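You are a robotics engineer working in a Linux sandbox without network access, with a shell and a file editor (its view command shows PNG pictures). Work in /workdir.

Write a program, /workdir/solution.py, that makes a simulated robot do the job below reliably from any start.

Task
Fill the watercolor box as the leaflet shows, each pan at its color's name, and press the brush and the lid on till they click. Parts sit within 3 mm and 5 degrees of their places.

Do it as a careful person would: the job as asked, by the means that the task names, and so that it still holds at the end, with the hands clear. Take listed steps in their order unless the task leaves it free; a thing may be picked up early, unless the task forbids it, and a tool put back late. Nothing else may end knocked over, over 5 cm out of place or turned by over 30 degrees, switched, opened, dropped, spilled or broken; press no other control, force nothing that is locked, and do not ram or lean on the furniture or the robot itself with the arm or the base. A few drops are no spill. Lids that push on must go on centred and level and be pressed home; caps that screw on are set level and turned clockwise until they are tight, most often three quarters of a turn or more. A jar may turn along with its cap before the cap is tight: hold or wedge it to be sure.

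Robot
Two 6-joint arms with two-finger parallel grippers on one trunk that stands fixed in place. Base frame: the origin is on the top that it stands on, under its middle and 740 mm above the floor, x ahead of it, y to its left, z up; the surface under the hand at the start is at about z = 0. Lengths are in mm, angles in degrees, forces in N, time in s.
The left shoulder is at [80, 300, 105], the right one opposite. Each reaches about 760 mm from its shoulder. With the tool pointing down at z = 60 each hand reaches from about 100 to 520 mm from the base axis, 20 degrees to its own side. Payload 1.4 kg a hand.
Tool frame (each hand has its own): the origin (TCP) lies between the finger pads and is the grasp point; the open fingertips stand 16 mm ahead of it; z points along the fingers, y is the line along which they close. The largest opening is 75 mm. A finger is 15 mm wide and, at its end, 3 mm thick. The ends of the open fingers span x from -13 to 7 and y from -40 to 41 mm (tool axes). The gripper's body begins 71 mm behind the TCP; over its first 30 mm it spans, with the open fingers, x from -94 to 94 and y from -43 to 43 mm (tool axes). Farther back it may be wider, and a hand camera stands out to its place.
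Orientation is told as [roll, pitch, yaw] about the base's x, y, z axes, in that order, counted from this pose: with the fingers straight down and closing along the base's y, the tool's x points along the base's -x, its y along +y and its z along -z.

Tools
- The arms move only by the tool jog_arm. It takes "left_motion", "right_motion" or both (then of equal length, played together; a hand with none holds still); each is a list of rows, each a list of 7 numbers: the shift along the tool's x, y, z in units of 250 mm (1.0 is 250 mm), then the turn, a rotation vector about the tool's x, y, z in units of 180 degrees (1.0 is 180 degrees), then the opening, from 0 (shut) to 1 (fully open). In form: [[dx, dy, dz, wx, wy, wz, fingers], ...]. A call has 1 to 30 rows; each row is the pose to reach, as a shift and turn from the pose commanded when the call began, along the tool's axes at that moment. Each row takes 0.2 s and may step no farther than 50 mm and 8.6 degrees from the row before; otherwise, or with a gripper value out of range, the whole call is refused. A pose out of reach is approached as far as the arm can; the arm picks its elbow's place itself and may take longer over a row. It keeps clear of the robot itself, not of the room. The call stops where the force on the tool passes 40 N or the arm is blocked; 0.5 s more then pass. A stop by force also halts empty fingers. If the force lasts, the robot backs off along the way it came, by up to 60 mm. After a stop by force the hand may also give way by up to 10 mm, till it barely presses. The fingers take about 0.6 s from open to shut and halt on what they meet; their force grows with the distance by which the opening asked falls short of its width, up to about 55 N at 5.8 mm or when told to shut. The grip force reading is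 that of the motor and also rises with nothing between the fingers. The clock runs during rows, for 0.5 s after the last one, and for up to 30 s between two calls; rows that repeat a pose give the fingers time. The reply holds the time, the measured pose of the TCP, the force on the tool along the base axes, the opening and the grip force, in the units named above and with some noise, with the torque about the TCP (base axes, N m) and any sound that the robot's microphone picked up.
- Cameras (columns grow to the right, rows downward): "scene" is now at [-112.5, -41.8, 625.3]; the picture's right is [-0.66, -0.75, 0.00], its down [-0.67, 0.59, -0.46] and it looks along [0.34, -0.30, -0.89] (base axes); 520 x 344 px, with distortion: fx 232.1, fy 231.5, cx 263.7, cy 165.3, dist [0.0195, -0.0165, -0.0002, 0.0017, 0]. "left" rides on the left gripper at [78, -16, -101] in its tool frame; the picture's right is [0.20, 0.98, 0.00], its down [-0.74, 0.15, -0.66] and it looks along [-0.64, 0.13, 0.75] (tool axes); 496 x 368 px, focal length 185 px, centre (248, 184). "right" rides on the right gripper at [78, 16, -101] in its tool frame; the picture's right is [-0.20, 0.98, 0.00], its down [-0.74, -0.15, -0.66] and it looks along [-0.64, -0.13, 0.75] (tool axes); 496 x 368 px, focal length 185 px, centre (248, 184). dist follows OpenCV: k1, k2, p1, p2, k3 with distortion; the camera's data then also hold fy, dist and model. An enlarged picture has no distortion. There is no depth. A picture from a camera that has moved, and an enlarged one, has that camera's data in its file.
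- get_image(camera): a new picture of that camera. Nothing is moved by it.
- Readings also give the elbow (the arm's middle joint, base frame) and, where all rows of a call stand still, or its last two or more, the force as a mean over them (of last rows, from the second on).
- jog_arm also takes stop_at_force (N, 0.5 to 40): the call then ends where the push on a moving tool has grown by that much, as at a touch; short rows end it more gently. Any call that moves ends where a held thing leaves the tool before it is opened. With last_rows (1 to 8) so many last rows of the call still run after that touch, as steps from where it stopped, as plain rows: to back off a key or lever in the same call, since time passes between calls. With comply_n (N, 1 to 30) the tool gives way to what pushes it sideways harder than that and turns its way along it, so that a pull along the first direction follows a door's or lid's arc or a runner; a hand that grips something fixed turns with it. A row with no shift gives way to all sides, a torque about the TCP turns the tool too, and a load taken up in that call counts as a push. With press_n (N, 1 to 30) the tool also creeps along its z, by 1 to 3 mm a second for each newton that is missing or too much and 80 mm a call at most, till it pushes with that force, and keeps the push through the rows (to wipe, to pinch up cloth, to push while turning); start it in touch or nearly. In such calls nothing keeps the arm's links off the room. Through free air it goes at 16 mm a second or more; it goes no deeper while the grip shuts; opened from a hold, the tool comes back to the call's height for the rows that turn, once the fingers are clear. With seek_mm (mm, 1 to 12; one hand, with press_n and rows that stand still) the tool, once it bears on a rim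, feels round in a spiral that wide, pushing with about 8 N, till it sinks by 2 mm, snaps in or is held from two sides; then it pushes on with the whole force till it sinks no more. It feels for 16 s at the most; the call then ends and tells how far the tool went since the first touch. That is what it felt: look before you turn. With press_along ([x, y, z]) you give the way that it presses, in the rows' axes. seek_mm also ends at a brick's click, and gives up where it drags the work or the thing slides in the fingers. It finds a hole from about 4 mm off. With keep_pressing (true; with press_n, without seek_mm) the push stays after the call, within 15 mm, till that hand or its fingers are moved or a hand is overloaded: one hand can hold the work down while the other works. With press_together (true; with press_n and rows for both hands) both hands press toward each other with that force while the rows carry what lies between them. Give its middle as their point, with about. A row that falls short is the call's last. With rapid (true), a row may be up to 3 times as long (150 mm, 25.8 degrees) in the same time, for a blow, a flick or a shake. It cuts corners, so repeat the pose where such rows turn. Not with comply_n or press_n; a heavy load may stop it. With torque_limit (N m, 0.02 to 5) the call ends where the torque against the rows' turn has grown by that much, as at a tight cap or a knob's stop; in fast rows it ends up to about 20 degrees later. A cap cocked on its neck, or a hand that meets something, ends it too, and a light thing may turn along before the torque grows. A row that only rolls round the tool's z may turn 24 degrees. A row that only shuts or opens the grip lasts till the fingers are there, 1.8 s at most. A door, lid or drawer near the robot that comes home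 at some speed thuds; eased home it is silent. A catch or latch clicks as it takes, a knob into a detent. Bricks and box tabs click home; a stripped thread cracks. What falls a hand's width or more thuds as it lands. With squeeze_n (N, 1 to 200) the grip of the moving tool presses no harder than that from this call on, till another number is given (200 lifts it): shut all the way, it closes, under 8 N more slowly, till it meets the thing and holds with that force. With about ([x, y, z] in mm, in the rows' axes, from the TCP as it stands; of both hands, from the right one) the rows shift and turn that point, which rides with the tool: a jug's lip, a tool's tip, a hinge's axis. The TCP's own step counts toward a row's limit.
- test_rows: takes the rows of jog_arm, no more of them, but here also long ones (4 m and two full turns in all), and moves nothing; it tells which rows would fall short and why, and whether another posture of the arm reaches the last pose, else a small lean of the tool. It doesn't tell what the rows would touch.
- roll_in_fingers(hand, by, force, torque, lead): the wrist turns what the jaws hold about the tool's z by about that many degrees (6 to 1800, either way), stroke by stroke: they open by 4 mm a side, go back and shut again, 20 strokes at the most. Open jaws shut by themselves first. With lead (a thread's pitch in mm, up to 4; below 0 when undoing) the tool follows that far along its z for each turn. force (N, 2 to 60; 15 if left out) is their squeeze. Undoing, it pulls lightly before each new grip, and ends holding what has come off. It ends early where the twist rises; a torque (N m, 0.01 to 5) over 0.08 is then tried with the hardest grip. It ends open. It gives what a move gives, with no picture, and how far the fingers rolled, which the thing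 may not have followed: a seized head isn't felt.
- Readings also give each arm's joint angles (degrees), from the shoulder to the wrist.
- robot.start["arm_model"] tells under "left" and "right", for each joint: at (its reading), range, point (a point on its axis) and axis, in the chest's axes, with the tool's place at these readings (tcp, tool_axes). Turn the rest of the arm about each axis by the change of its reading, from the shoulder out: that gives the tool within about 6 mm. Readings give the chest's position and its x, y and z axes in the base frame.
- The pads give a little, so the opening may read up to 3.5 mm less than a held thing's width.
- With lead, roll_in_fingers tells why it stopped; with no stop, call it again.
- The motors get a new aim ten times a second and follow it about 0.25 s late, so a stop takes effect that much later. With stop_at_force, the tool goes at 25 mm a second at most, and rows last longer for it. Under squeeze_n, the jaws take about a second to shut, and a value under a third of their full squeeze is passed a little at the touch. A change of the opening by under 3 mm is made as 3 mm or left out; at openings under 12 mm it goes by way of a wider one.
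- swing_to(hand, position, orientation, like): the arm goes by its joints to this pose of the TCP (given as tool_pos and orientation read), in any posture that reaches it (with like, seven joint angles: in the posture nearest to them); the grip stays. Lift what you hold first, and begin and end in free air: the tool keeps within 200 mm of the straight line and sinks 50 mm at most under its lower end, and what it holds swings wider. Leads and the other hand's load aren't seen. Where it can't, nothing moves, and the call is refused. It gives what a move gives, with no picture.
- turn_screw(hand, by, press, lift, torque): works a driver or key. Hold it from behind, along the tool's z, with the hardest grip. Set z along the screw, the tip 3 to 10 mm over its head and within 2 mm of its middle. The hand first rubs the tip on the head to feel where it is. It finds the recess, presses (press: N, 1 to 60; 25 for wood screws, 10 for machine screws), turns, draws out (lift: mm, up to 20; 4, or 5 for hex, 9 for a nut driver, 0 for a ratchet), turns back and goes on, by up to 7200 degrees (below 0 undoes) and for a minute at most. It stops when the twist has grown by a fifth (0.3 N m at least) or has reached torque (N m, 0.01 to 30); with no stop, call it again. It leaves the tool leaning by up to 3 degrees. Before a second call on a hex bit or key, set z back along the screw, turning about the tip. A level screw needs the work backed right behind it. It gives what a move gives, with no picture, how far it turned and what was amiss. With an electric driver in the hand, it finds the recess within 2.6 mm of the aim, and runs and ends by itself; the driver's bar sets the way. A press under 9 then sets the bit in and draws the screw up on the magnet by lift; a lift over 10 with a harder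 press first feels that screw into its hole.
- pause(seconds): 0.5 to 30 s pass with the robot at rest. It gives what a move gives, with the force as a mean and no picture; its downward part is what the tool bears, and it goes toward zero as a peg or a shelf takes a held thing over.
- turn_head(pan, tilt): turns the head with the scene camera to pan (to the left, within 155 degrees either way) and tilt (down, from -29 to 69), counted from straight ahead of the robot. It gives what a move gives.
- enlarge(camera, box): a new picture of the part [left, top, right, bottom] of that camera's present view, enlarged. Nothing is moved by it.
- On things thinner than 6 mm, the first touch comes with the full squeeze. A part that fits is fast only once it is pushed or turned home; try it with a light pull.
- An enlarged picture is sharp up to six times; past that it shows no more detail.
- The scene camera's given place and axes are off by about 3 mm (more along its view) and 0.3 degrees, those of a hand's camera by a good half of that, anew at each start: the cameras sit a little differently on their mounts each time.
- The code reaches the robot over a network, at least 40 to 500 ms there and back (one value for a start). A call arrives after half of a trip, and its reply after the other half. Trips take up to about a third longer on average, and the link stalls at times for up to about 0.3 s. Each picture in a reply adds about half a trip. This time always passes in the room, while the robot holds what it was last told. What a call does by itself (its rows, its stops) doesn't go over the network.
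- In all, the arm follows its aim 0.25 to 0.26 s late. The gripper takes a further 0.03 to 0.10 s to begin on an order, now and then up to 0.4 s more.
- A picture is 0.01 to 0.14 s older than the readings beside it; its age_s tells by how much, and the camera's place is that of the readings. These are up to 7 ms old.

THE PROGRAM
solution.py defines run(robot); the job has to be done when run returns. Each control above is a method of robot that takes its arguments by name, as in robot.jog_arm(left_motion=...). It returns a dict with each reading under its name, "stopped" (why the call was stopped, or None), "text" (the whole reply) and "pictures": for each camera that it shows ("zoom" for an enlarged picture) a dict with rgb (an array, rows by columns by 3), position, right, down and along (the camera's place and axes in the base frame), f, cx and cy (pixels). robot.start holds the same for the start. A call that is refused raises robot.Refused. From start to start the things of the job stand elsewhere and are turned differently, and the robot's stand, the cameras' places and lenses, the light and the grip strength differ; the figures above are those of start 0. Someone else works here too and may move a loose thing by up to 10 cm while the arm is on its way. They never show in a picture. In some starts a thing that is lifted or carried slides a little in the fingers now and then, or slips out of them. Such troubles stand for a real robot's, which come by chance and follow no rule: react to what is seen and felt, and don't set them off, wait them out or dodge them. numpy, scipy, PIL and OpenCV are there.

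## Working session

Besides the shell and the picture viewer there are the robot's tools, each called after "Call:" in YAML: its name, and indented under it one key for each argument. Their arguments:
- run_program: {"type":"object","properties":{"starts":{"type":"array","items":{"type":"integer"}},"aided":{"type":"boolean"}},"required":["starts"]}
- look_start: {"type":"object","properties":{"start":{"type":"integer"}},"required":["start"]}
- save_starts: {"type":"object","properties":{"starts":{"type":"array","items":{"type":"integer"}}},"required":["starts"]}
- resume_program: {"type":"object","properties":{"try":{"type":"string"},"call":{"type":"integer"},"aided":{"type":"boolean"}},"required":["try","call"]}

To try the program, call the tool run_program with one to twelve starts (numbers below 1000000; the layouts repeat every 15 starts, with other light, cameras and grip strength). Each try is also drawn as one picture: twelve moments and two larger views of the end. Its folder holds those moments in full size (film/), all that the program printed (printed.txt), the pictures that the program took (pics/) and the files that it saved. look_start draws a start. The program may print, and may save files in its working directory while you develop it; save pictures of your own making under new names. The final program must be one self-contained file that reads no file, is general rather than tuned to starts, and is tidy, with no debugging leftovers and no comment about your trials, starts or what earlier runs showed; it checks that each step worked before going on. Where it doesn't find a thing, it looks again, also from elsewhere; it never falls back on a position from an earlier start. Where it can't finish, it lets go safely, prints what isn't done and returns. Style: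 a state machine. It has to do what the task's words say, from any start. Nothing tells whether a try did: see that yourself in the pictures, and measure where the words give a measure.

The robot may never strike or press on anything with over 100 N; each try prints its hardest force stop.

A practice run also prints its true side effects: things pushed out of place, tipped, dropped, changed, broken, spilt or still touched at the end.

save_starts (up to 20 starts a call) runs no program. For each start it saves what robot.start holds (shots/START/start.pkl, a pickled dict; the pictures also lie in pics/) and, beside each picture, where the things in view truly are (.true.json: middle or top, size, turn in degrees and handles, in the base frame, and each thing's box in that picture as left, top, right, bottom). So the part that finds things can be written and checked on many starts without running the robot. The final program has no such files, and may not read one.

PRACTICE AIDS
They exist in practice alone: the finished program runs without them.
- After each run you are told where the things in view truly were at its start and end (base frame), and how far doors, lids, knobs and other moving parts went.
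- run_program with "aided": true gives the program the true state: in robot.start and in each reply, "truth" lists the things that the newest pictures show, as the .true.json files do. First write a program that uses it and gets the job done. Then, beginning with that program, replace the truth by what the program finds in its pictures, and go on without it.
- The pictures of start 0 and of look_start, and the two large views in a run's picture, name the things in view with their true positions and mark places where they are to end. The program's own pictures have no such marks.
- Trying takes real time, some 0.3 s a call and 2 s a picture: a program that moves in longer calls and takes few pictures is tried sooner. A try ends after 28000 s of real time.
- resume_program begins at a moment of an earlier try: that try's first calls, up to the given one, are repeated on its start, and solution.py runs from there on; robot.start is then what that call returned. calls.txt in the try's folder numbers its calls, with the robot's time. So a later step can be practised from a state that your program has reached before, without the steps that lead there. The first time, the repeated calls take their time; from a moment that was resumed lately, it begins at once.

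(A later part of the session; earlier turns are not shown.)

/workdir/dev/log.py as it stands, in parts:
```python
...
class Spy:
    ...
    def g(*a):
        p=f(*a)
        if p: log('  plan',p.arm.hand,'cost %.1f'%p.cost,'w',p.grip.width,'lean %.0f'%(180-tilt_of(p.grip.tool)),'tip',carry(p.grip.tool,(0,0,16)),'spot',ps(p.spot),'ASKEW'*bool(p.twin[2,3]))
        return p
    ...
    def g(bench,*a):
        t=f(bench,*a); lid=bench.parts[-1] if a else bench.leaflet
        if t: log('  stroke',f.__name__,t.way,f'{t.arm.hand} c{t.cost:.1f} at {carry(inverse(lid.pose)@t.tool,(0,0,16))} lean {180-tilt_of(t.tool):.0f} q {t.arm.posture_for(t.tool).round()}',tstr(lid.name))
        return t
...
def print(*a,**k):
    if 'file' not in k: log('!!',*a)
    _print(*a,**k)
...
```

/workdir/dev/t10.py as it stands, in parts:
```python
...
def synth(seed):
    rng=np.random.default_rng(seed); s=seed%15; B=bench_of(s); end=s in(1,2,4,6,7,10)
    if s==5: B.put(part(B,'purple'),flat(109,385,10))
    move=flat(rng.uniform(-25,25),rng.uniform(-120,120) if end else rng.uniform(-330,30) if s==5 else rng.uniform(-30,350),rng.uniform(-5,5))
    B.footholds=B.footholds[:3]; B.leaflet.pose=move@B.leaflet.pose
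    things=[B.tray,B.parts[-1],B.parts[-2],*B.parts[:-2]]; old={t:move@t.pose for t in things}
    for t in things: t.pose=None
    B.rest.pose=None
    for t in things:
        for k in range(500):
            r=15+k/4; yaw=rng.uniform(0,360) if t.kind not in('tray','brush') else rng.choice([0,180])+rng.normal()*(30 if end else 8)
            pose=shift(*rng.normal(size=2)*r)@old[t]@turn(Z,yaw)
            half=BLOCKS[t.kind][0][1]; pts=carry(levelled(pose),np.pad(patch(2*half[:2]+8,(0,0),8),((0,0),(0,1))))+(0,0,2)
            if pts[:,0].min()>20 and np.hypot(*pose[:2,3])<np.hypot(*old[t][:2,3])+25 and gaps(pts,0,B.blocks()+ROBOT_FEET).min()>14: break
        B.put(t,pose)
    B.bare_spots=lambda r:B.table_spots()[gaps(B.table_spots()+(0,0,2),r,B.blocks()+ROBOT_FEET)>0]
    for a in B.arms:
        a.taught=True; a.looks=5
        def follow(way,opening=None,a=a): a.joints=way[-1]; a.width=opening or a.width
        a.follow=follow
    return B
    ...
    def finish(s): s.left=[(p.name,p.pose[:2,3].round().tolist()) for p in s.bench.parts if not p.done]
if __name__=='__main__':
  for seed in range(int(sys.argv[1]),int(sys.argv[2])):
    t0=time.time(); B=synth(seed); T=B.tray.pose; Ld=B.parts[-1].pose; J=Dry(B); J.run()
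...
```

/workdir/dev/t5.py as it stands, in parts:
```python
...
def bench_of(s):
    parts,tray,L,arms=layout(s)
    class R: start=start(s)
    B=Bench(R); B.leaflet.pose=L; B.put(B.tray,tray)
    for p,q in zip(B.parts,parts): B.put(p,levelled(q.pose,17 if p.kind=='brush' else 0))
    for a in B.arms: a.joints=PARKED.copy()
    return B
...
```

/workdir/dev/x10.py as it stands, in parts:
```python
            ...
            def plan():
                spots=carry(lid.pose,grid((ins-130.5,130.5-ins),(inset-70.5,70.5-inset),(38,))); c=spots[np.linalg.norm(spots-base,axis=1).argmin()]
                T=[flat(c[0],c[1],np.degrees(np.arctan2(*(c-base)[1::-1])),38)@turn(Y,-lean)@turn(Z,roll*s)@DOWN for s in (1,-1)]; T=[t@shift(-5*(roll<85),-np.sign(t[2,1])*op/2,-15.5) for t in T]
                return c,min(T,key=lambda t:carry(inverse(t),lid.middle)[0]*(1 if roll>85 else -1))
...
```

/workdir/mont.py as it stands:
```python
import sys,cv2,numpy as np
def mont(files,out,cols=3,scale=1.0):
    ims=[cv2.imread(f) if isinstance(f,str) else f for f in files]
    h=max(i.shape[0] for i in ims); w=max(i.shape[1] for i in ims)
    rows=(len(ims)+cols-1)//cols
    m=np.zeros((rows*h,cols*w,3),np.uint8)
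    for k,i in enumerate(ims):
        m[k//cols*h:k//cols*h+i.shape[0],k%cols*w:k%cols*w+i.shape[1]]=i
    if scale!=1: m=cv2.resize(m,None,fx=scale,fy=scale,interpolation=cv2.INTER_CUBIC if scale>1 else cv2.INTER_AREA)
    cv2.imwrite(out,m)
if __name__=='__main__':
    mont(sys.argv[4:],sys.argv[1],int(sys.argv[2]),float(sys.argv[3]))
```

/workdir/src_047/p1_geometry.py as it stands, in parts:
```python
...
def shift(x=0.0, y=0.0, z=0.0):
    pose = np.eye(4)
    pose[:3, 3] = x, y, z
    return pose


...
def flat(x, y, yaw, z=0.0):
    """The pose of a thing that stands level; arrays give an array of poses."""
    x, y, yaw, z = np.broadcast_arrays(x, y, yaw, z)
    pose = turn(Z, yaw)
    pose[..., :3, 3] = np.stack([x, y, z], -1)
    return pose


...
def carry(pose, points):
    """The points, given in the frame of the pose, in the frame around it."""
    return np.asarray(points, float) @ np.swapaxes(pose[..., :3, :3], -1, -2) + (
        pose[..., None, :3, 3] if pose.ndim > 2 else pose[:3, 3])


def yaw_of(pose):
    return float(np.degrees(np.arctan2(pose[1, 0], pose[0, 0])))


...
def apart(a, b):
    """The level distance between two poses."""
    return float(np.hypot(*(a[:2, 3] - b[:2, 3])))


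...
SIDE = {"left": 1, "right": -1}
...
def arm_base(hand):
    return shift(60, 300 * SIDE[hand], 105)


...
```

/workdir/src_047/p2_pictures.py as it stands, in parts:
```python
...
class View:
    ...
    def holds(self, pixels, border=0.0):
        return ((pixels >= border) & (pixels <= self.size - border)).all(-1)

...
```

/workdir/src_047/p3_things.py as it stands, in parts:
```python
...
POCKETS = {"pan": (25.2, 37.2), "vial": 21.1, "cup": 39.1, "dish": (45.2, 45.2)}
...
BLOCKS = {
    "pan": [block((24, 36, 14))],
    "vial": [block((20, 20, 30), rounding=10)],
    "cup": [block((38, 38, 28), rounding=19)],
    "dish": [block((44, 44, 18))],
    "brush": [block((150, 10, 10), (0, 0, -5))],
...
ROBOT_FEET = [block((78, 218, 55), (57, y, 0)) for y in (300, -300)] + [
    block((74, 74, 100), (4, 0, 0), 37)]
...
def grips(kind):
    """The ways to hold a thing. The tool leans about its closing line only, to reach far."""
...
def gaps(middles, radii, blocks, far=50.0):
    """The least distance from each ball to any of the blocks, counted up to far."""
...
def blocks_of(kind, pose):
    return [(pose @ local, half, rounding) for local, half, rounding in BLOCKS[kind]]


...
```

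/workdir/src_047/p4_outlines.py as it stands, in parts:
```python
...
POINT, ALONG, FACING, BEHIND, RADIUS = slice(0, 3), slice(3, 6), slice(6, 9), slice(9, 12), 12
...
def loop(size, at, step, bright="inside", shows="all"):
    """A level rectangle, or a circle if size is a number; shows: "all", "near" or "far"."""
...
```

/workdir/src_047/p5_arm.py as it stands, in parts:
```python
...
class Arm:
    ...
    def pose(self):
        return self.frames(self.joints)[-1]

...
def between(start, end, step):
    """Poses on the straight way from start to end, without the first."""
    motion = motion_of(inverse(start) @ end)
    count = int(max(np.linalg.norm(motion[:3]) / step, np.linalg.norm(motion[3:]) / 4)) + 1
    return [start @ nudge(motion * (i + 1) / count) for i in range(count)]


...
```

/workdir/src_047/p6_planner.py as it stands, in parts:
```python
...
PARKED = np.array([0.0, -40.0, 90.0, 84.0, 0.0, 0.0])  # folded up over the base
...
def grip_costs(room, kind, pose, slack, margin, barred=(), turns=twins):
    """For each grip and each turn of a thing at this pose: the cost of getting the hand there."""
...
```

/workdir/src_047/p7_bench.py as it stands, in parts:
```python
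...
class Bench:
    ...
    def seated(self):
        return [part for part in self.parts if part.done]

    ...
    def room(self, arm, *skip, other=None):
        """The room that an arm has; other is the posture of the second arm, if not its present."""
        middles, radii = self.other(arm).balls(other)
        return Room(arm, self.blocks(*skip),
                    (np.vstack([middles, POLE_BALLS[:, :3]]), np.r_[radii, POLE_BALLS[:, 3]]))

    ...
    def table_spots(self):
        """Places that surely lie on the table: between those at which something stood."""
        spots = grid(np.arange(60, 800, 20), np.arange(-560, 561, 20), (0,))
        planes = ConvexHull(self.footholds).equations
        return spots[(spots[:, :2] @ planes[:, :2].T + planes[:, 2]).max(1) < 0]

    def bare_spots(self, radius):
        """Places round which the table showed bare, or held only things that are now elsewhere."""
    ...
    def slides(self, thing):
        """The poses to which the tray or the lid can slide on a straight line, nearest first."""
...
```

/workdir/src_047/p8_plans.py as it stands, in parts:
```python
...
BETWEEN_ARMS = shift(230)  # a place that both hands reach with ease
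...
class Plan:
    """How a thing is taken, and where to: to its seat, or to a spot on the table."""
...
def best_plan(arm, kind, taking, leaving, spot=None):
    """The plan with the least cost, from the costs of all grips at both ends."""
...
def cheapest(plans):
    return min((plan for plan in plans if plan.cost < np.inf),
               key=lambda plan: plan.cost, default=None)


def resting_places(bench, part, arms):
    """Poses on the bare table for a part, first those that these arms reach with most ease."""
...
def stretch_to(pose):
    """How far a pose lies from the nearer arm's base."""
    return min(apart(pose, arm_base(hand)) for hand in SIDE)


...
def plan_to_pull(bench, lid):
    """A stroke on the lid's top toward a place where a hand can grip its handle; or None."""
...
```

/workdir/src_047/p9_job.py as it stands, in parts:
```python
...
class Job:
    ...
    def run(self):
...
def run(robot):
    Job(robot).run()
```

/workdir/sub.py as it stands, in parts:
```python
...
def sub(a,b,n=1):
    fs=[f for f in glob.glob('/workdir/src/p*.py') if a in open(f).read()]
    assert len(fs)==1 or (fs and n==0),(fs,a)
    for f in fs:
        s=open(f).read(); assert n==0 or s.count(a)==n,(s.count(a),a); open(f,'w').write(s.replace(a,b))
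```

View /workdir/pics/m.png

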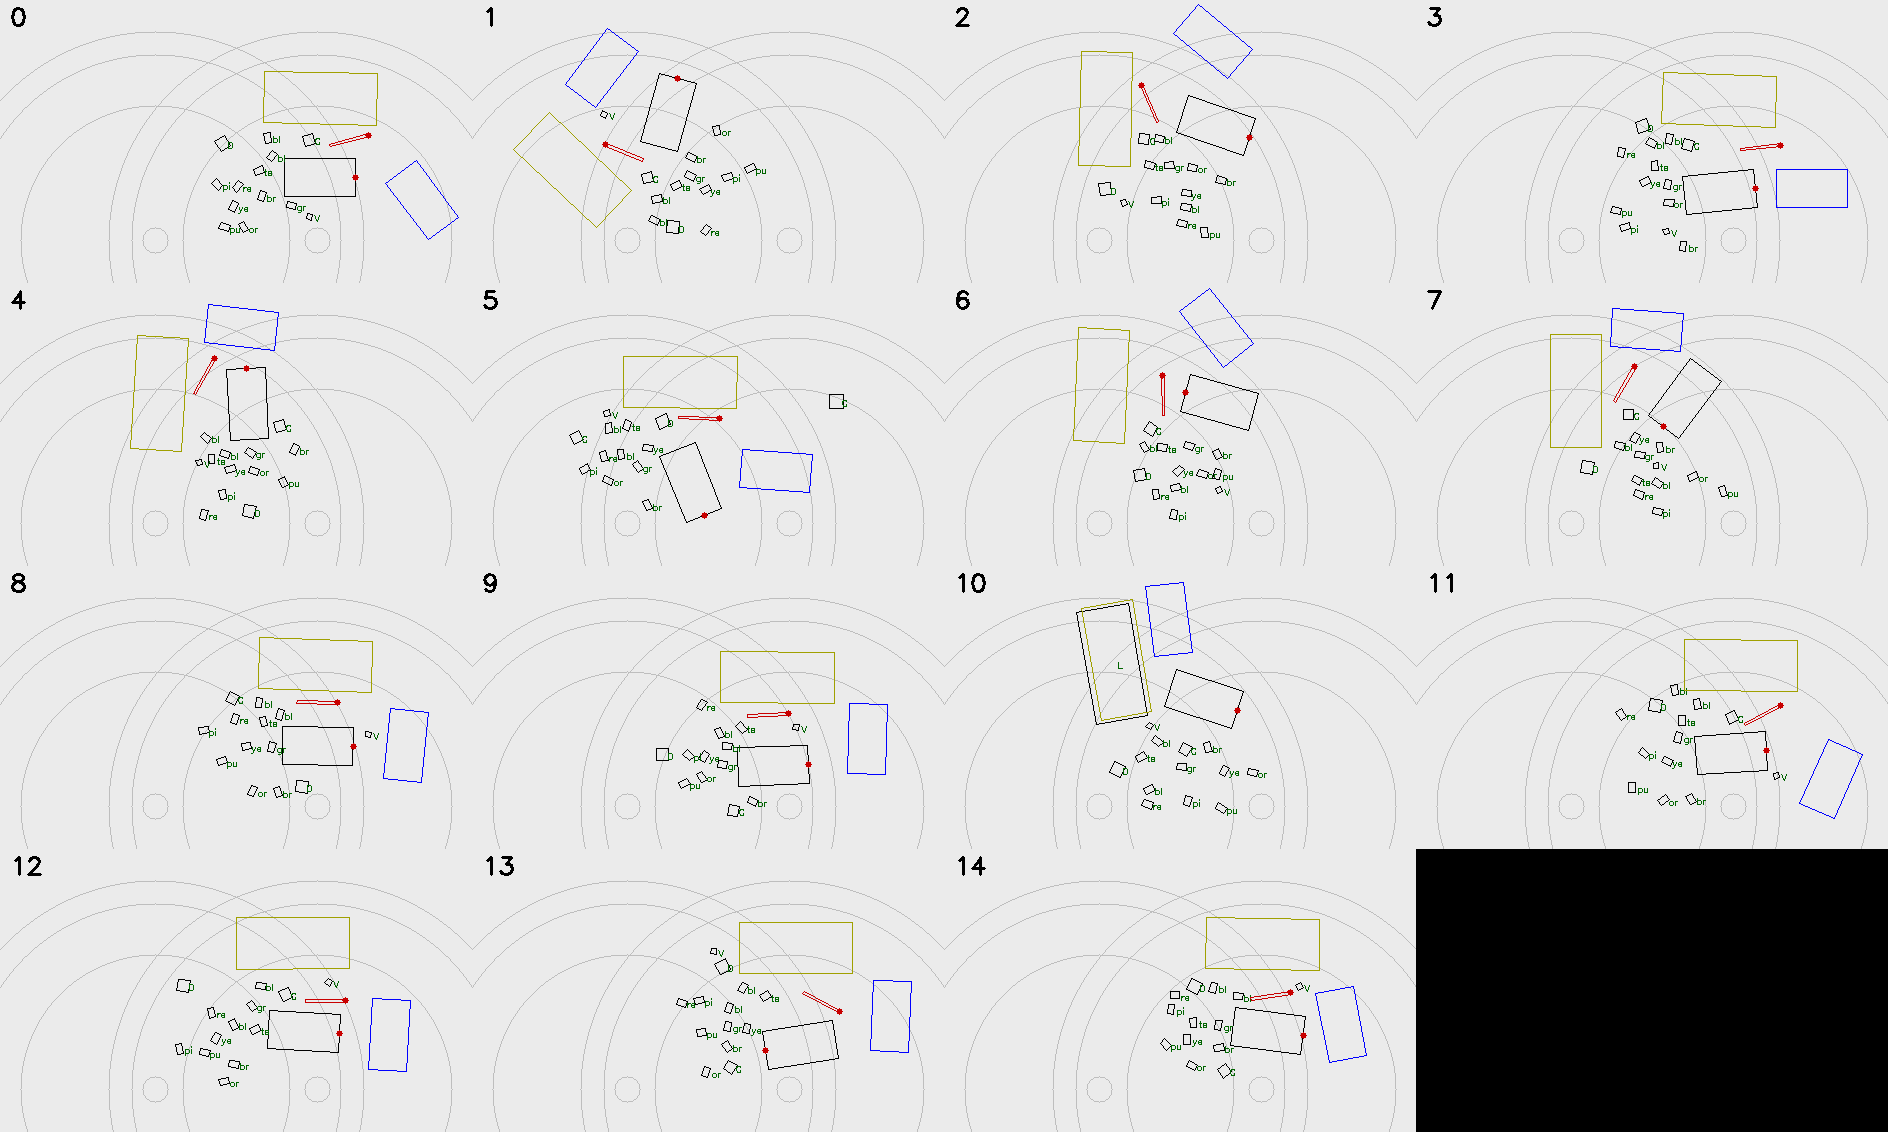

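```bash
cd /workdir/dev; cat > t11.py <<'E'
from t5 import *
B=bench_of(0)
for t in (B.tray,B.leaflet,B.rest,*B.parts): t.pose=None
arm=B.arms[1]; room=B.room(arm,other=PARKED)
for kind,yaws in(('pan',range(0,180,20)),('vial',[0]),('cup',[0]),('dish',range(0,90,10))):
    print(kind); G=np.array([g.cost for g in grips(kind)])
    ys=np.arange(0,151,15); print('     ',*['%7d'%y for y in ys])
    for x in range(165,104,-10):
        row=[]
        for y in ys:
            c=np.array([(grip_costs(room,kind,flat(x,-300+y,yaw),12,1,(),holds).min(1)+G).min() for yaw in yaws])
            row.append('%2d/%3.0f'%(np.isfinite(c).sum(),np.median(c[np.isfinite(c)]) if np.isfinite(c).any() else -1))
        print('%5d'%x,*['%7s'%r for r in row],flush=True)
E
OMP_NUM_THREADS=1 python3 t11.py;  cat t10a.txt t10b.txt | cut -c1-330 | grep -v "^3[0-9]\|^4[0-5]\|^[0-9] \|^1[0-5]"
```

```text
pan
            0      15      30      45      60      75      90     105     120     135     150
  165   9/  3   9/  3   9/  2   9/  2   9/  1   9/  0   9/  0   9/  0   9/  0   9/  0   9/  0
  155   9/  6   9/  6   9/  5   9/  3   9/  3   9/  2   9/  0   9/  0   9/  0   9/  0   9/  0
  145   9/ 10   9/ 11   9/  8   9/  6   9/  4   9/  2   9/  1   9/  0   9/  0   9/  0   9/  0
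  135   7/ 15   7/ 14   7/ 12   9/ 11   9/  5   9/  4   9/  2   9/  0   9/  0   9/  0   9/  0
  125   5/ 23   5/ 28   7/ 20   8/ 14   9/  9   9/  6   9/  4   9/  1   9/  0   9/  0   9/  0
  115   1/ 41   3/ 50   5/ 39   6/ 20   8/ 14   9/  9   9/  8   9/  2   9/  1   9/  1   9/  0
  105   0/ -1   0/ -1   1/ 55   4/ 30   6/ 28   7/ 42   8/ 33   9/  7   9/  3   9/  2   9/  1
vial
            0      15      30      45      60      75      90     105     120     135     150
  165   1/  1   1/  1   1/  1   1/  0   1/  0   1/  0   1/  0   1/  0   1/  0   1/  0   1/  0
  155   1/  2   1/  1   1/  2   1/  1   1/  0   1/  0   1/  0   1/  0   1/  0   1/  0   1/  0
  145   1/  3   1/  4   1/  3   1/  2   1/  1   1/  0   1/  0   1/  0   1/  0   1/  0   1/  0
  135   1/  8   1/  8   1/  5   1/  3   1/  2   1/  1   1/  0   1/  0   1/  0   1/  0   1/  0
  125   1/ 30   1/ 28   1/ 11   1/  5   1/  2   1/  2   1/  1   1/  0   1/  0   1/  0   1/  0
  115   0/ -1   0/ -1   1/ 41   1/ 11   1/  5   1/  3   1/  3   1/  2   1/  0   1/  0   1/  0
  105   0/ -1   0/ -1   0/ -1   1/ 35   1/ 25   1/ 25   1/ 25   1/  6   1/  2   1/  1   1/  0
cup
            0      15      30      45      60      75      90     105     120     135     150
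  165   1/  1   1/  1   1/  1   1/  0   1/  0   1/  0   1/  0   1/  0   1/  0   1/  0   1/  0
  155   1/  2   1/  2   1/  2   1/  1   1/  1   1/  0   1/  0   1/  0   1/  0   1/  0   1/  0
  145   1/  4   1/  4   1/  4   1/  2   1/  1   1/  1   1/  0   1/  0   1/  0   1/  0   1/  0
  135   1/  9   1/  8   1/  8   1/  4   1/  2   1/  1   1/  1   1/  0   1/  0   1/  0   1/  0
  125   0/ -1   1/ 38   1/ 21   1/  8   1/  3   1/  2   1/  1   1/  0   1/  0   1/  0   1/  0
  115   0/ -1   0/ -1   0/ -1   1/ 23   1/  6   1/  4   1/  3   1/  0   1/  0   1/  0   1/  0
  105   0/ -1   0/ -1   0/ -1   0/ -1   1/ 25   1/ 25   1/ 24   1/  1   1/  0   1/  0   1/  0
dish
            0      15      30      45      60      75      90     105     120     135     150
  165   9/  5   9/  4   9/  3   9/  2   9/  2   9/  1   9/  0   9/  0   9/  0   9/  0   9/  0
  155   9/  9   9/  8   9/  6   9/  4   9/  3   9/  2   9/  1   9/  0   9/  0   9/  0   9/  0
  145   8/ 13   8/ 12   9/ 11   9/  7   9/  4   9/  3   9/  2   9/  0   9/  0   9/  0   9/  0
  135   6/ 22   6/ 17   7/ 13   9/ 14   9/  8   9/  4   9/  2   9/  1   9/  0   9/  0   9/  0
  125   2/ 35   3/ 35   5/ 27   7/ 15   8/ 11   9/  7   9/  5   9/  1   9/  1   9/  0   9/  0
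  115   0/ -1   0/ -1   2/ 44   5/ 32   7/ 15   8/ 11   9/  9   9/  3   9/  2   9/  1   9/  0
  105   0/ -1   0/ -1   0/ -1   3/ 50   5/ 23   5/ 16   8/ 15   9/  6   9/  3   9/  2   9/  1
16 L1 FAIL [('lid', [735.0, 337.0])] [540. 100.] -145 [735. 337.] ora:l30 pin:l18 pur:l19 tea:l16 bro:l8 tra:l35S yel:r8 red:r6S red:r2 blu:r6 gre:r1 bla:r13 via:l11S via:r4 dis:r1 cup:r4 tra:r24S bru:l4 145s
17 L2 OK [ 504. -221.] 15 [ 811. -195.] ora:r4 pin:r2 yel:r1 red:r2 pur:r7 tea:r1 bro:r2 tra:r32S blu:r8S blu:r2 gre:r1 bla:r2 via:r1 dis:r5 cup:r3 tra:r25S bru:r3 drag5 drag2 lid:r9 75s
18 L3 OK [238. -23.] -70 [ 223. -359.] ora:l4 pin:l12 yel:l1 red:l1 pur:l2 tea:l1 bro:r6 blu:l5 gre:l1 bla:l2 via:l1 dis:l4 cup:l3 bru:l4 lid:r3 31s
19 L4 OK [475.  48.] -159 [789.  58.] ora:l23 pin:l12 yel:l27 pur:l9 tea:l11 bro:l6 blu:l21 gre:l8 tra:l26S red:l6S red:l2 bla:l2 via:l1 dis:l2 cup:l3 bru:l4 drag13 drag3 drag1 lid:l10 123s
20 L5 OK [212. -88.] 177 [ 216. -422.] ora:l9 pin:l3 yel:r6 red:r6 pur:l7 tea:l2 bro:l1 blu:l4 gre:l1 bla:l2 via:l1 dis:l2 cup:l0 bru:r4 lid:r0 30s
46 L1 FAIL [('vial', [561.0, 263.0]), ('lid', [734.0, 273.0])] [537.  24.] -52 [734. 273.] ora:l24S ora:l11 pin:r32 tea:l13 bro:r18 tra:l43S yel:l2 red:l7 pur:r13 blu:r2 gre:r1 tra:r27S bla:r2 dis:r2 cup:r1 bru:l4 66s
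47 L2 OK [484. -85.] -152 [804. -78.] pin:l71T yel:r26 red:r12 pur:r12 tea:l28 bro:l17 tra:r30S ora:r3 blu:l8 gre:l3 bla:l4 via:r11 dis:l7 cup:l11 tra:r25S bru:l6 drag4 drag1 lid:r8 100s
48 L3 OK [219. -41.] -83 [ 255. -377.] ora:l4 pin:l18T yel:l1 red:l1 pur:l9S pur:l2 tea:l1 bro:l5 blu:l3 gre:l1 bla:l2 via:l2 dis:l4 cup:l4 bru:r4 lid:r0 38s
49 L4 FAIL [('orange', [239.0, -37.0]), ('teal', [284.0, 127.0]), ('lid', [777.0, -41.0])] [497. -39.] -174 [777. -41.] pin:r13 yel:r27 red:r31T pur:r7 bro:r15 gre:r20 tra:r40S blu:l20 bla:l4 via:r6 dis:r10 cup:r0 bru:r11 85s
50 L5 OK [222.  44.] -144 [ 275. -276.] ora:l4 pin:l1 yel:l1 red:l1 pur:l14S pur:l2 tea:l1 bro:r10 blu:l4 gre:l1 bla:l2 via:l1 dis:l1 cup:l0 bru:l1 lid:r4 29s
51 L6 OK [ 507. -225.] 62 [ 795. -231.] tra:r38S ora:r1 pin:r1 yel:r1 red:r1 pur:r2 tea:r2 bro:r1 blu:r2 gre:r1 bla:r2 via:r1 dis:r2 cup:r2 tra:r24S bru:r3 drag6 drag1 lid:r9 61s
```

```bash
cd /workdir/dev; cat > m3.py <<'E'
from t10 import *
def drawB(B,label,S=0.42):
    W,H=int(1150*S),int(950*S); im=np.full((H,W,3),235,np.uint8)
    P=lambda p:np.c_[(650-np.asarray(p)[:,1])*S,(920-np.asarray(p)[:,0])*S].astype(np.int32)
    for h in SIDE:
        b=arm_base(h)[:3,3]
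        for r in (0,400,500,690): cv2.circle(im,tuple(int(v) for v in P([b])[0]),int(max(r,50)*S),(190,190,190),1)
    for p in P(B.table_spots()): im[p[1]%H,p[0]%W]=(120,120,120)
    for t in (B.tray,*B.parts):
        sx,sy=BLOCKS[t.kind][0][1][:2]; p=t.pose
        cv2.polylines(im,[P(carry(p,[(sx,sy,0),(-sx,sy,0),(-sx,-sy,0),(sx,-sy,0)]))],True,(255,0,0) if t.kind=='lid' else (0,0,200) if t.kind=='brush' else (0,0,0),1)
        if t.kind=='tray': cv2.circle(im,tuple(int(v) for v in P(carry(p,[(sx,0,0)]))[0]),3,(0,0,200),-1)
        if t.kind in POCKETS and not t.done: cv2.putText(im,t.name[:3],tuple(int(v)+5 for v in P([p[:3,3]])[0]),0,0.33,(0,100,0))
    cv2.polylines(im,[P(carry(B.leaflet.pose,[(210,0,0),(-210,0,0),(-210,190,0),(210,190,0)]))],True,(0,160,160),1)
    cv2.putText(im,str(label),(10,25),0,0.8,(0,0,0),2)
    return im
if __name__=='__main__':
    mont([drawB(synth(int(s)),s) for s in sys.argv[1:]],'/workdir/pics/m.png',4,1)
E
python3 m3.py 1 4 16 19 31 46 47 49 12 33 17 32; for s in 81 82 85 91 92; do grep "plan " ../runs/047_start$s/log.txt | awk '{printf "%s%s%s ", substr($4,1,1), int($6+0.5), ($0 ~ /spot None/ ? "" : "S")}'; echo; done; ls ../runs | grep -E "start(4|19|34|49|64|79)$"
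```

```text
r4 r36S r1 r35S r1 r1 r1 r1 r2 r2 r1 r4 r1 r2 r1 r3 r3 r4 r24S r4 r4 
r13 r36S r11 r35S r1 r1 r4 r1 r3 r2 r1 r10 r2 r2 r1 r7 r4 r3 r24S r3 r3 
r22 r33S r2 r8 r8S r4 r2 r5 r4 r1 r3 r1 r2 r3 r6 r0 r14S r25S l5 r5 
l9 l6 l8 l1 l1 l9 l15S l9 l2 l7 l1 l36S l5 r27S r5 r26S r4 r1 r6 l5 r4 l4 l1 l5 
r16 r34S r14 r33S r2 r2 r2 r4 r2 r8 r4 r1 r8 r2 r2 r3 r13 r5 r20S r25S l6 l3 r5 
005_start4
009_start4
010_start4
011_start4
013_start4
014_start19
015_start4
016_start4
017_start4
018_start4
022_start4
025_start4
041_start34
045_start49
046_start64
```

View /workdir/pics/m.png

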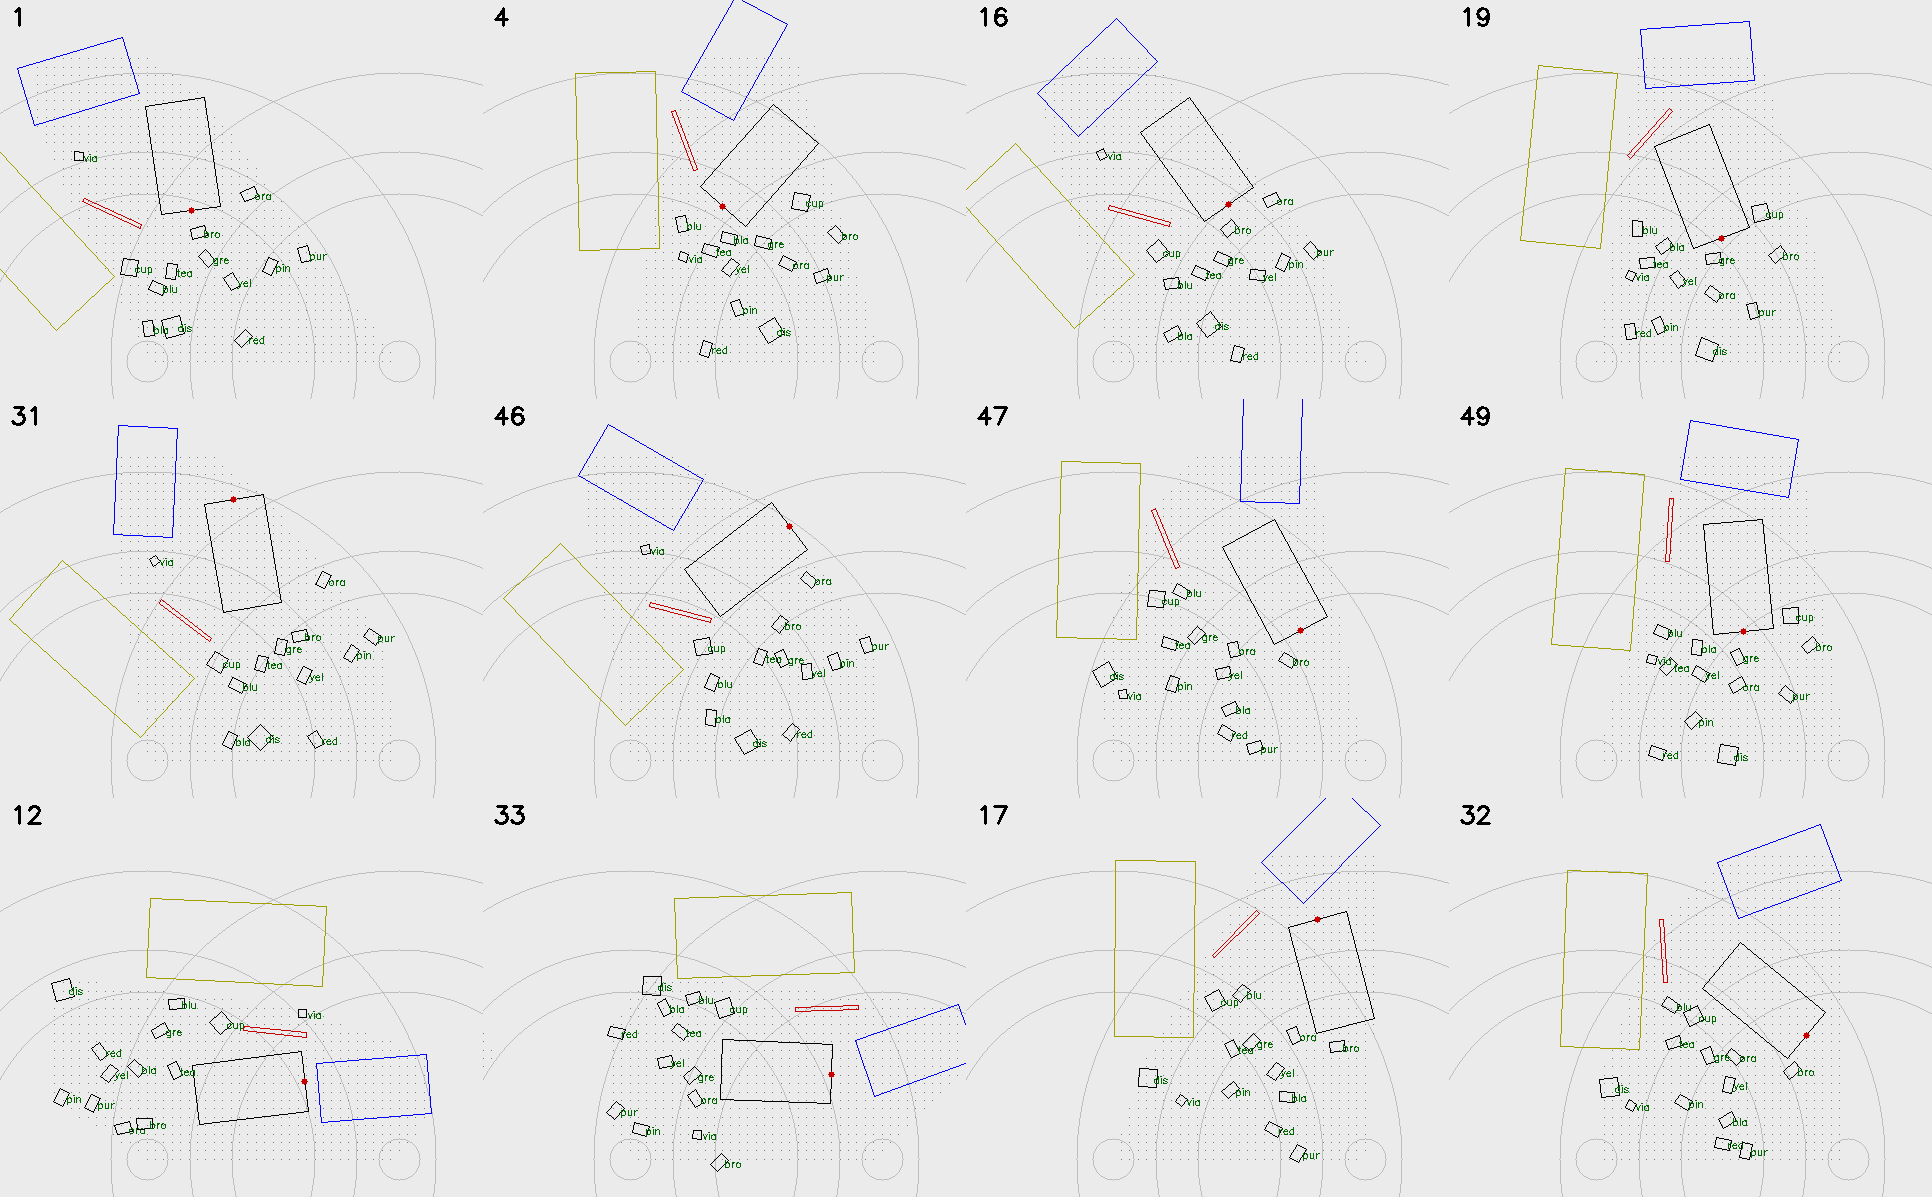

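```bash
cd /workdir; pkill -f t10.py; cat dev/t10a.txt dev/t10b.txt | cut -c1-250 | grep "^2[1-9]\|^5[2-9]"; cat sub.py; cat > e1.py <<'E'
from sub import sub
sub('''    def slides(self, thing):
        """The poses to which the tray or the lid can slide on a straight line, nearest first."""
        ways = self.table_spots() - thing.pose[:3, 3] * (1, 1, 0)
        ways = ways[np.argsort(np.linalg.norm(ways, axis=1))]
        rim = carry(thing.pose, loop(2 * BLOCKS[thing.kind][0][1][:2], (0, 0, 2), 15)[:, POINT])
        blocks = self.blocks(thing, *self.seated()) + ROBOT_FEET
        margin = min(20, gaps(rim, 0, blocks).min() - 3)
        for share in np.linspace(1, 0.1, 10):
            ways = ways[gaps(rim + share * ways[:, None], 0, blocks).min(1) > margin]
        return [shift(*way) @ thing.pose for way in ways]
''','''    def slides(self, thing, *skip):
        """The poses to which the tray or the lid can slide on a straight line, nearest first."""
        poses = [shift(*spot - thing.pose[:3, 3] * (1, 1, 0)) @ thing.pose
                 for spot in self.table_spots()]
        poses.sort(key=lambda pose: apart(pose, thing.pose))
        blocks = self.blocks(thing, *self.seated(), *skip) + ROBOT_FEET
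        return list(itertools.compress(poses, gets_past(thing, poses, blocks)))
''')
sub('''class Bench:
''','''def gets_past(thing, goals, blocks):
    """For each goal, whether the tray or the lid keeps clear of the blocks as it slides there."""
    ways = (np.reshape(goals, (-1, 4, 4)) - thing.pose)[:, None, :3, 3]
    rim = carry(thing.pose, loop(2 * BLOCKS[thing.kind][0][1][:2], (0, 0, 2), 15)[:, POINT])
    margin, clear = min(20, gaps(rim, 0, blocks).min() - 3), np.ones(len(ways), bool)
    for share in np.linspace(1, 0.05, 20):
        clear[clear] = gaps(rim + share * ways[clear], 0, blocks).min(1) > margin
    return clear


class Bench:
''')
sub('''    def bare_spots(self, radius):
        """Places round which the table showed bare, or held only things that are now elsewhere."""
        spots = self.table_spots()
        spots = spots[gaps(spots + (0, 0, 2), radius, self.blocks() + ROBOT_FEET) > 0]
''','''    def bare_spots(self, radius, lane):
        """Places round which the table showed bare, or held only things that are now elsewhere.

        None of them lies on the blocks of the lane.
        """
        spots = self.table_spots()
        spots = spots[gaps(spots + (0, 0, 2), radius, [*self.blocks(), *ROBOT_FEET, *lane]) > 0]
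''')
sub('''def resting_places(bench, part, arms):
    """Poses on the bare table for a part, first those that these arms reach with most ease."""
    spots = bench.bare_spots(np.hypot(*BLOCKS[part.kind][0][1][:2]) + 18)
''','''def resting_places(bench, part, arms, lane=()):
    """Poses on the bare table for a part, first those that these arms reach with most ease."""
    spots = bench.bare_spots(np.hypot(*BLOCKS[part.kind][0][1][:2]) + 18, lane)
''')
sub('''def plan_to_draw_in(bench, working):
    """A plan that slides the tray to where the hands get at it with more ease; or None."""
    def effort(pose):
        return max(stretch_to(pose), 340) + apart(pose, BETWEEN_ARMS) / 2

    tray, plans = bench.tray, []
    spots = [spot for spot in bench.slides(tray) if effort(spot) < effort(tray.pose) - 55]
    spots = sorted(spots, key=effort)[:40:4]
''','''def effort_at(pose):
    """How hard it is for the hands to work in the tray at this pose."""
    return max(stretch_to(pose), 340) + apart(pose, BETWEEN_ARMS) / 2


def plan_to_draw_in(bench, working):
    """A plan that slides the tray to where the hands get at it with more ease; or None."""
    tray, plans = bench.tray, []
    spots = [spot for spot in bench.slides(tray) if effort_at(spot) < effort_at(tray.pose) - 55]
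    spots = sorted(spots, key=effort_at)[:40:4]
''')
sub('''            plans[-1].cost += effort(spot) / 15
    return cheapest(plans)
''','''            plans[-1].cost += effort_at(spot) / 15
    return cheapest(plans)


def plan_to_clear(bench, working):
    """A plan that sets aside one of the parts that keep the tray from being drawn in; or None."""
    tray = bench.tray
    loose = [part for part in bench.parts if part.kind in POCKETS
             and not (part.done or part.lost) and part.moves + part.tries < 3]
    goals = [goal for goal in bench.slides(tray, *loose)
             if effort_at(goal) < effort_at(tray.pose) - 80]
    if not (loose and goals):
        return None
    blocking = ~np.array([gets_past(tray, goals, blocks_of(part.kind, part.pose))
                          for part in loose])
    best = np.argmin(30 * blocking.sum(0) + [effort_at(goal) for goal in goals])
    lane = [(pose, BLOCKS["tray"][0][1] + 12, 0) for pose in between(tray.pose, goals[best], 20)]
    for part in itertools.compress(loose, blocking[:, best]):
        plans = []
        for arm in bench.arms:
            room = bench.room(arm, part, other=PARKED)
            taking = (grip_costs(room, part.kind, part.pose, 12, 1, part.barred, holds)
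                      + 2 * (arm is not working) + apart(goals[best], arm_base(arm.hand)) / 50)
            plans += [best_plan(arm, part, taking, grip_costs(room, part.kind, spot, 12, 3), spot)
                      for spot in resting_places(bench, part, [arm], lane)]
        if cheapest(plans) is not None:
            return cheapest(plans)
    return None
''')
sub('''    cost: float
    arm: Arm
    grip: Grip
''','''    cost: float
    thing: Thing
    arm: Arm
    grip: Grip
''')
sub('''def best_plan(arm, kind, taking, leaving, spot=None):''','''def best_plan(arm, thing, taking, leaving, spot=None):''')
sub('''    options, turns = grips(kind), holds(kind)
''','''    options, turns = grips(thing.kind), holds(thing.kind)
''')
sub('''    return Plan(costs[i], arm, options[i], turns[taking[i].argmin()], turns[leaving[i].argmin()],
                spot)''','''    return Plan(costs[i], thing, arm, options[i], turns[taking[i].argmin()],
                turns[leaving[i].argmin()], spot)''')
sub('best_plan(arm, kind, taking[arm], seating[arm])','best_plan(arm, part, taking[arm], seating[arm])')
sub('best_plan(first, kind,','best_plan(first, part,')
sub('best_plan(second, kind,','best_plan(second, part,')
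sub('best_plan(arm, "tray", taking','best_plan(arm, tray, taking')
sub('''        awkward = self.plan is None or self.part is not lid and stretch_to(tray.pose) > 400
''','''        far = self.part is not lid and stretch_to(tray.pose) > 400
        awkward = far or self.plan is None
''')
sub('''            if drawing is not None:
                self.part, self.plan = tray, drawing
''','''            if drawing is None and far and (self.plan is None or self.plan.cost > 12):
                drawing = plan_to_clear(bench, self.arm)
            self.plan = drawing or self.plan
''')
sub('''        self.arm, taught = self.plan.arm, self.plan.arm.taught
''','''        self.part, self.arm, taught = self.plan.thing, self.plan.arm, self.plan.arm.taught
''')
E
PYTHONPATH=. python3 e1.py; cd dev; sed -i 's/B.bare_spots=lambda r:B.table_spots()\[gaps(B.table_spots()+(0,0,2),r,B.blocks()+ROBOT_FEET)>0\]/B.bare_spots=lambda r,lane:B.table_spots()[gaps(B.table_spots()+(0,0,2),r,[*B.blocks(),*ROBOT_FEET,*lane])>0]/; s/for seed in range(int(sys.argv\[1\]),int(sys.argv\[2\])):/for seed in map(int,sys.argv[1:]):/' t10.py; head -20 lib.py; cat mk.py
(OMP_NUM_THREADS=1 OPENBLAS_NUM_THREADS=1 nohup python3 t10.py 4 47 1 17 > t10a.txt 2>&1 &) ; OMP_NUM_THREADS=1 OPENBLAS_NUM_THREADS=1 timeout 500 python3 t10.py 49 19 32 16; cat t10a.txt
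```

```text
21 L6 OK [ 515. -113.] 75 [800. -67.] tra:r36S ora:r1 pin:r1 yel:r1 red:r2 pur:r2 tea:r3 bro:r1 blu:r9S blu:r1 gre:r2 bla:r2 via:r1 dis:r4 cup:r6 tra:r24S bru:r7 drag13 drag2 lid:r13S lid:r1 50s
22 L7 OK [ 482. -216.] -178 [ 763. -117.] tra:r36S ora:r2 pin:r1 yel:r5 red:r2 pur:r2 tea:r2 bro:r1 blu:r6 gre:r2 bla:r2 via:r1 dis:r5 cup:r1 tra:r24S bru:r4 drag2 drag1 lid:r4 47s
23 L8 OK [242. -92.] 89 [ 267. -419.] ora:r7 pin:l5 yel:r7 red:r7 pur:l5 tea:r8 bro:r1 blu:r8S blu:r1 gre:r2 bla:r3 via:r1 dis:r1 cup:l3 bru:r5 lid:r0 17s
24 L9 FAIL [('cup', [24.0, 364.0]), ('lid', [323.0, -479.0])] [ 201. -105.] -90 [ 323. -479.] ora:l4 pin:l2 yel:l2 red:l1 pur:r12 tea:r1 bro:r3 blu:r3 gre:r1 bla:l6 via:r4 dis:l8S dis:r4 bru:r2 21s
52 L7 OK [539. -99.] -27 [765.  50.] tra:r37S ora:r1 pin:r1 yel:r4 red:r1 pur:r2 tea:r1 bro:r1 blu:r8S blu:r1 gre:r2 bla:r2 via:r1 dis:r8 cup:r6 tra:r25S bru:r4 drag9 drag3 drag1 lid:r5 85s
53 L8 OK [258. -47.] 78 [ 263. -387.] ora:r5 pin:l4 yel:l5 red:l2 pur:l2 tea:l6 bro:l4 blu:l10 gre:l4 bla:l2 via:r4 dis:r2 cup:l3 bru:l2 lid:r4 19s
54 L9 OK [197. -97.] 84 [ 267. -449.] ora:r7 pin:l5 yel:l11 red:l5 pur:l16S pur:l2 tea:r4 bro:r4 blu:r2 gre:r2 bla:r3 via:r1 dis:l4 cup:l1 bru:l3 lid:r3 23s
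import glob
def sub(a,b,n=1):
    fs=[f for f in glob.glob('/workdir/src/p*.py') if a in open(f).read()]
    assert len(fs)==1 or (fs and n==0),(fs,a)
    for f in fs:
        s=open(f).read(); assert n==0 or s.count(a)==n,(s.count(a),a); open(f,'w').write(s.replace(a,b))
import glob,sys,pickle,json,time
sys.path.insert(0,'/workdir')
from mont import mont
for f in sorted(glob.glob('/workdir/src/p*.py')): exec(compile(open(f).read(),f,'exec'))
COLOURS=WARM_ROW+COOL_ROW
np.set_printoptions(suppress=True,linewidth=200,precision=2)
def q6(hand,j):
    s=-SIDE[hand]
    return np.array([s*j[0],j[1],j[3],j[4],s*(j[5]-90),s*j[6]])
def start(s): return pickle.load(open(f'/workdir/shots/{s}/start.pkl','rb'))
def truth(s):
    th={}
    for c in ['scene','left','right']:
        for t in json.load(open(f'/workdir/shots/{s}/pics/000_{c}.true.json'))['things']: th[t['name']]=t
    return th
def loadpic(f):
    p=json.load(open(f[:-4]+'.json')); p['rgb']=cv2.imread(f)[:,:,::-1]; return View.of(p)
def dots(im,px,col=(0,255,0),s=1,r=10):
    for u in px.reshape(-1,2):
        if abs(u).max()<5000: cv2.circle(im,(int((u[0]*s-.5)*16),int((u[1]*s-.5)*16)),r,col,-1,cv2.LINE_AA,4)
import sys,glob,pickle
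def extra(f):
    if ':' in f:
        r,n=f.split(':'); return 'STATE=%r'%pickle.dumps(pickle.load(open(f'/workdir/runs/{r}/states.pkl','rb'))[int(n)])
    return open('/workdir/dev/'+f).read()
parts=[open(f).read() for f in sorted(glob.glob('/workdir/src/p*.py'))]+[extra(f) for f in sys.argv[1:]]
open('/workdir/solution.py','w').write('\n\n\n'.join(p.strip('\n') for p in parts)+'\n')
compile(open('/workdir/solution.py').read(),'solution.py','exec')
49 L4 OK [497. -39.] -174 [777. -41.] ora:r8S yel:r6S pur:r6S gre:r6S tra:r29S ora:r1 pin:r1 yel:r3 red:r14S red:r1 pur:r2 tea:r3 bro:r1 blu:l7 gre:r9 bla:r2 via:r3 dis:r4 cup:r0 bru:l9 drag8 drag2 lid:r13 64s
19 L4 OK [475.  48.] -159 [789.  58.] ora:r8S pur:r6S gre:r6S tra:l27S ora:r4 pin:r2 yel:r3 red:l9S red:l2 pur:r5 tea:l4 bro:l3 blu:l1 gre:r4 bla:r4 via:l4 dis:l2 cup:l3 bru:l4 drag13 drag4 drag1 lid:l10 72s
32 L2 OK [ 438. -100.] -130 [ 745. -137.] bro:r9S tra:r30S ora:r1 pin:r1 yel:r4 red:r8 pur:r7S pur:r2 tea:r4 bro:r1 blu:r12S blu:r3 gre:r1 bla:r2 via:r4 dis:r8 cup:r1 tra:r24S bru:l7 drag4 drag1 drag1 lid:r9 74s
16 L1 FAIL [('lid', [735.0, 337.0])] [540. 100.] -145 [735. 337.] ora:r9S pin:r7S yel:r7S bro:r7S tra:l42S pur:r9S tra:r31S ora:r2 pin:r2 yel:r6 red:r7S red:r2 pur:r2 tea:r3 bro:r1 blu:r7 gre:r2 bla:l10 via:l12 dis:l3 cup:r7 tra:r24S bru:l4 63s
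4 L4 OK [527.  -8.] 139 [782.  52.] ora:r8S pur:r6S bro:r6S gre:r6S cup:r6S tra:r35S ora:r1 pin:r1 yel:r3 red:r6 pur:r2 tea:r3 bro:r1 blu:r13 gre:r1 bla:r2 via:r4 dis:r1 cup:r0 tra:r24S bru:l6 drag5 drag2 lid:l7 106s
47 L2 OK [484. -85.] -152 [804. -78.] bro:r7S tra:r29S ora:r1 pin:r12T yel:r3 red:r1 pur:r2 tea:r5 bro:r1 blu:l8 gre:l3 bla:l4 via:r11 dis:l7 cup:l11 tra:r25S bru:l6 drag4 drag1 lid:r8 34s
1 L1 OK [548. 214.] -171 [726. 464.] ora:l9S pin:l7S yel:l7S red:l7S bro:l7S tra:l42S tra:l25S ora:l1 pin:l1 yel:l3 red:l5S red:l1 pur:l2 tea:l1 bro:l3 blu:l5 gre:l1 bla:l51TS bla:l2 via:l3 dis:l3 cup:l0 bru:l1 drag3 drag1 lid:l14 55s
17 L2 OK [ 504. -221.] 15 [ 811. -195.] ora:r4 pin:r2 yel:r1 red:r2 pur:r7 tea:r1 bro:r2 tra:r32S blu:r8S blu:r2 gre:r1 bla:r2 via:r1 dis:r5 cup:r3 tra:r25S bru:r3 drag5 drag2 lid:r9 29s
```

```bash
cd /workdir/dev; cat > t12.py <<'E'
from m3 import *
B=synth(int(sys.argv[1])); J=Dry(B); J.run(); print(J.left)
lid=B.parts[-1]; print(lid.pose[:2,3],yaw_of(lid.pose),B.leaflet.pose[:3,3],yaw_of(B.leaflet.pose))
mont([drawB(B,0,0.8)],'/workdir/pics/m.png',1,1)
sl=B.slides(lid); print(len(sl),[ (p[:2,3].round().tolist()) for p in sorted(sl,key=stretch_to)[:5]])
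_b=best_stroke
def best_stroke2(bench,arm,points,costs,way):
    s=_b(bench,arm,points,costs,way)
    L=bench.leaflet.pose; bench.leaflet.pose=None; s2=_b(bench,arm,points,costs,way); bench.leaflet.pose=L
    print(arm.hand,way,s.cost,s2.cost); return s
plan_to_pull.__globals__['best_stroke']=best_stroke2
plan_to_pull(B,lid)
E
OMP_NUM_THREADS=1 python3 t12.py 16 | tail -32
```

```text
[('lid', [735.0, 337.0])]
[735.4  336.92] 133.53533384459644 [421.93 391.3    0.  ] 42.300863254615244
203 [[500.0, -80.0], [560.0, 300.0], [560.0, 280.0], [520.0, 80.0], [500.0, 40.0]]
left [-83.52 -99.62   0.  ] inf 2.942368471599419
right [-83.52 -99.62   0.  ] inf inf
left [-38.55 -45.98   0.  ] inf 2.942368471599419
right [-38.55 -45.98   0.  ] inf inf
left [ -63.92 -113.2     0.  ] inf 3.0808514797862117
right [ -63.92 -113.2     0.  ] inf inf
left [-29.5  -52.25   0.  ] inf 3.0808514797862117
right [-29.5  -52.25   0.  ] inf inf
left [-127.21  -26.78    0.  ] inf 2.380178183764259
right [-127.21  -26.78    0.  ] inf inf
left [-58.71 -12.36   0.  ] inf 2.380178183764259
right [-58.71 -12.36   0.  ] inf inf
left [-123.65  -40.13    0.  ] inf 2.4203007181102643
right [-123.65  -40.13    0.  ] inf inf
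left [-57.07 -18.52   0.  ] inf 2.4203007181102643
right [-57.07 -18.52   0.  ] inf inf
```

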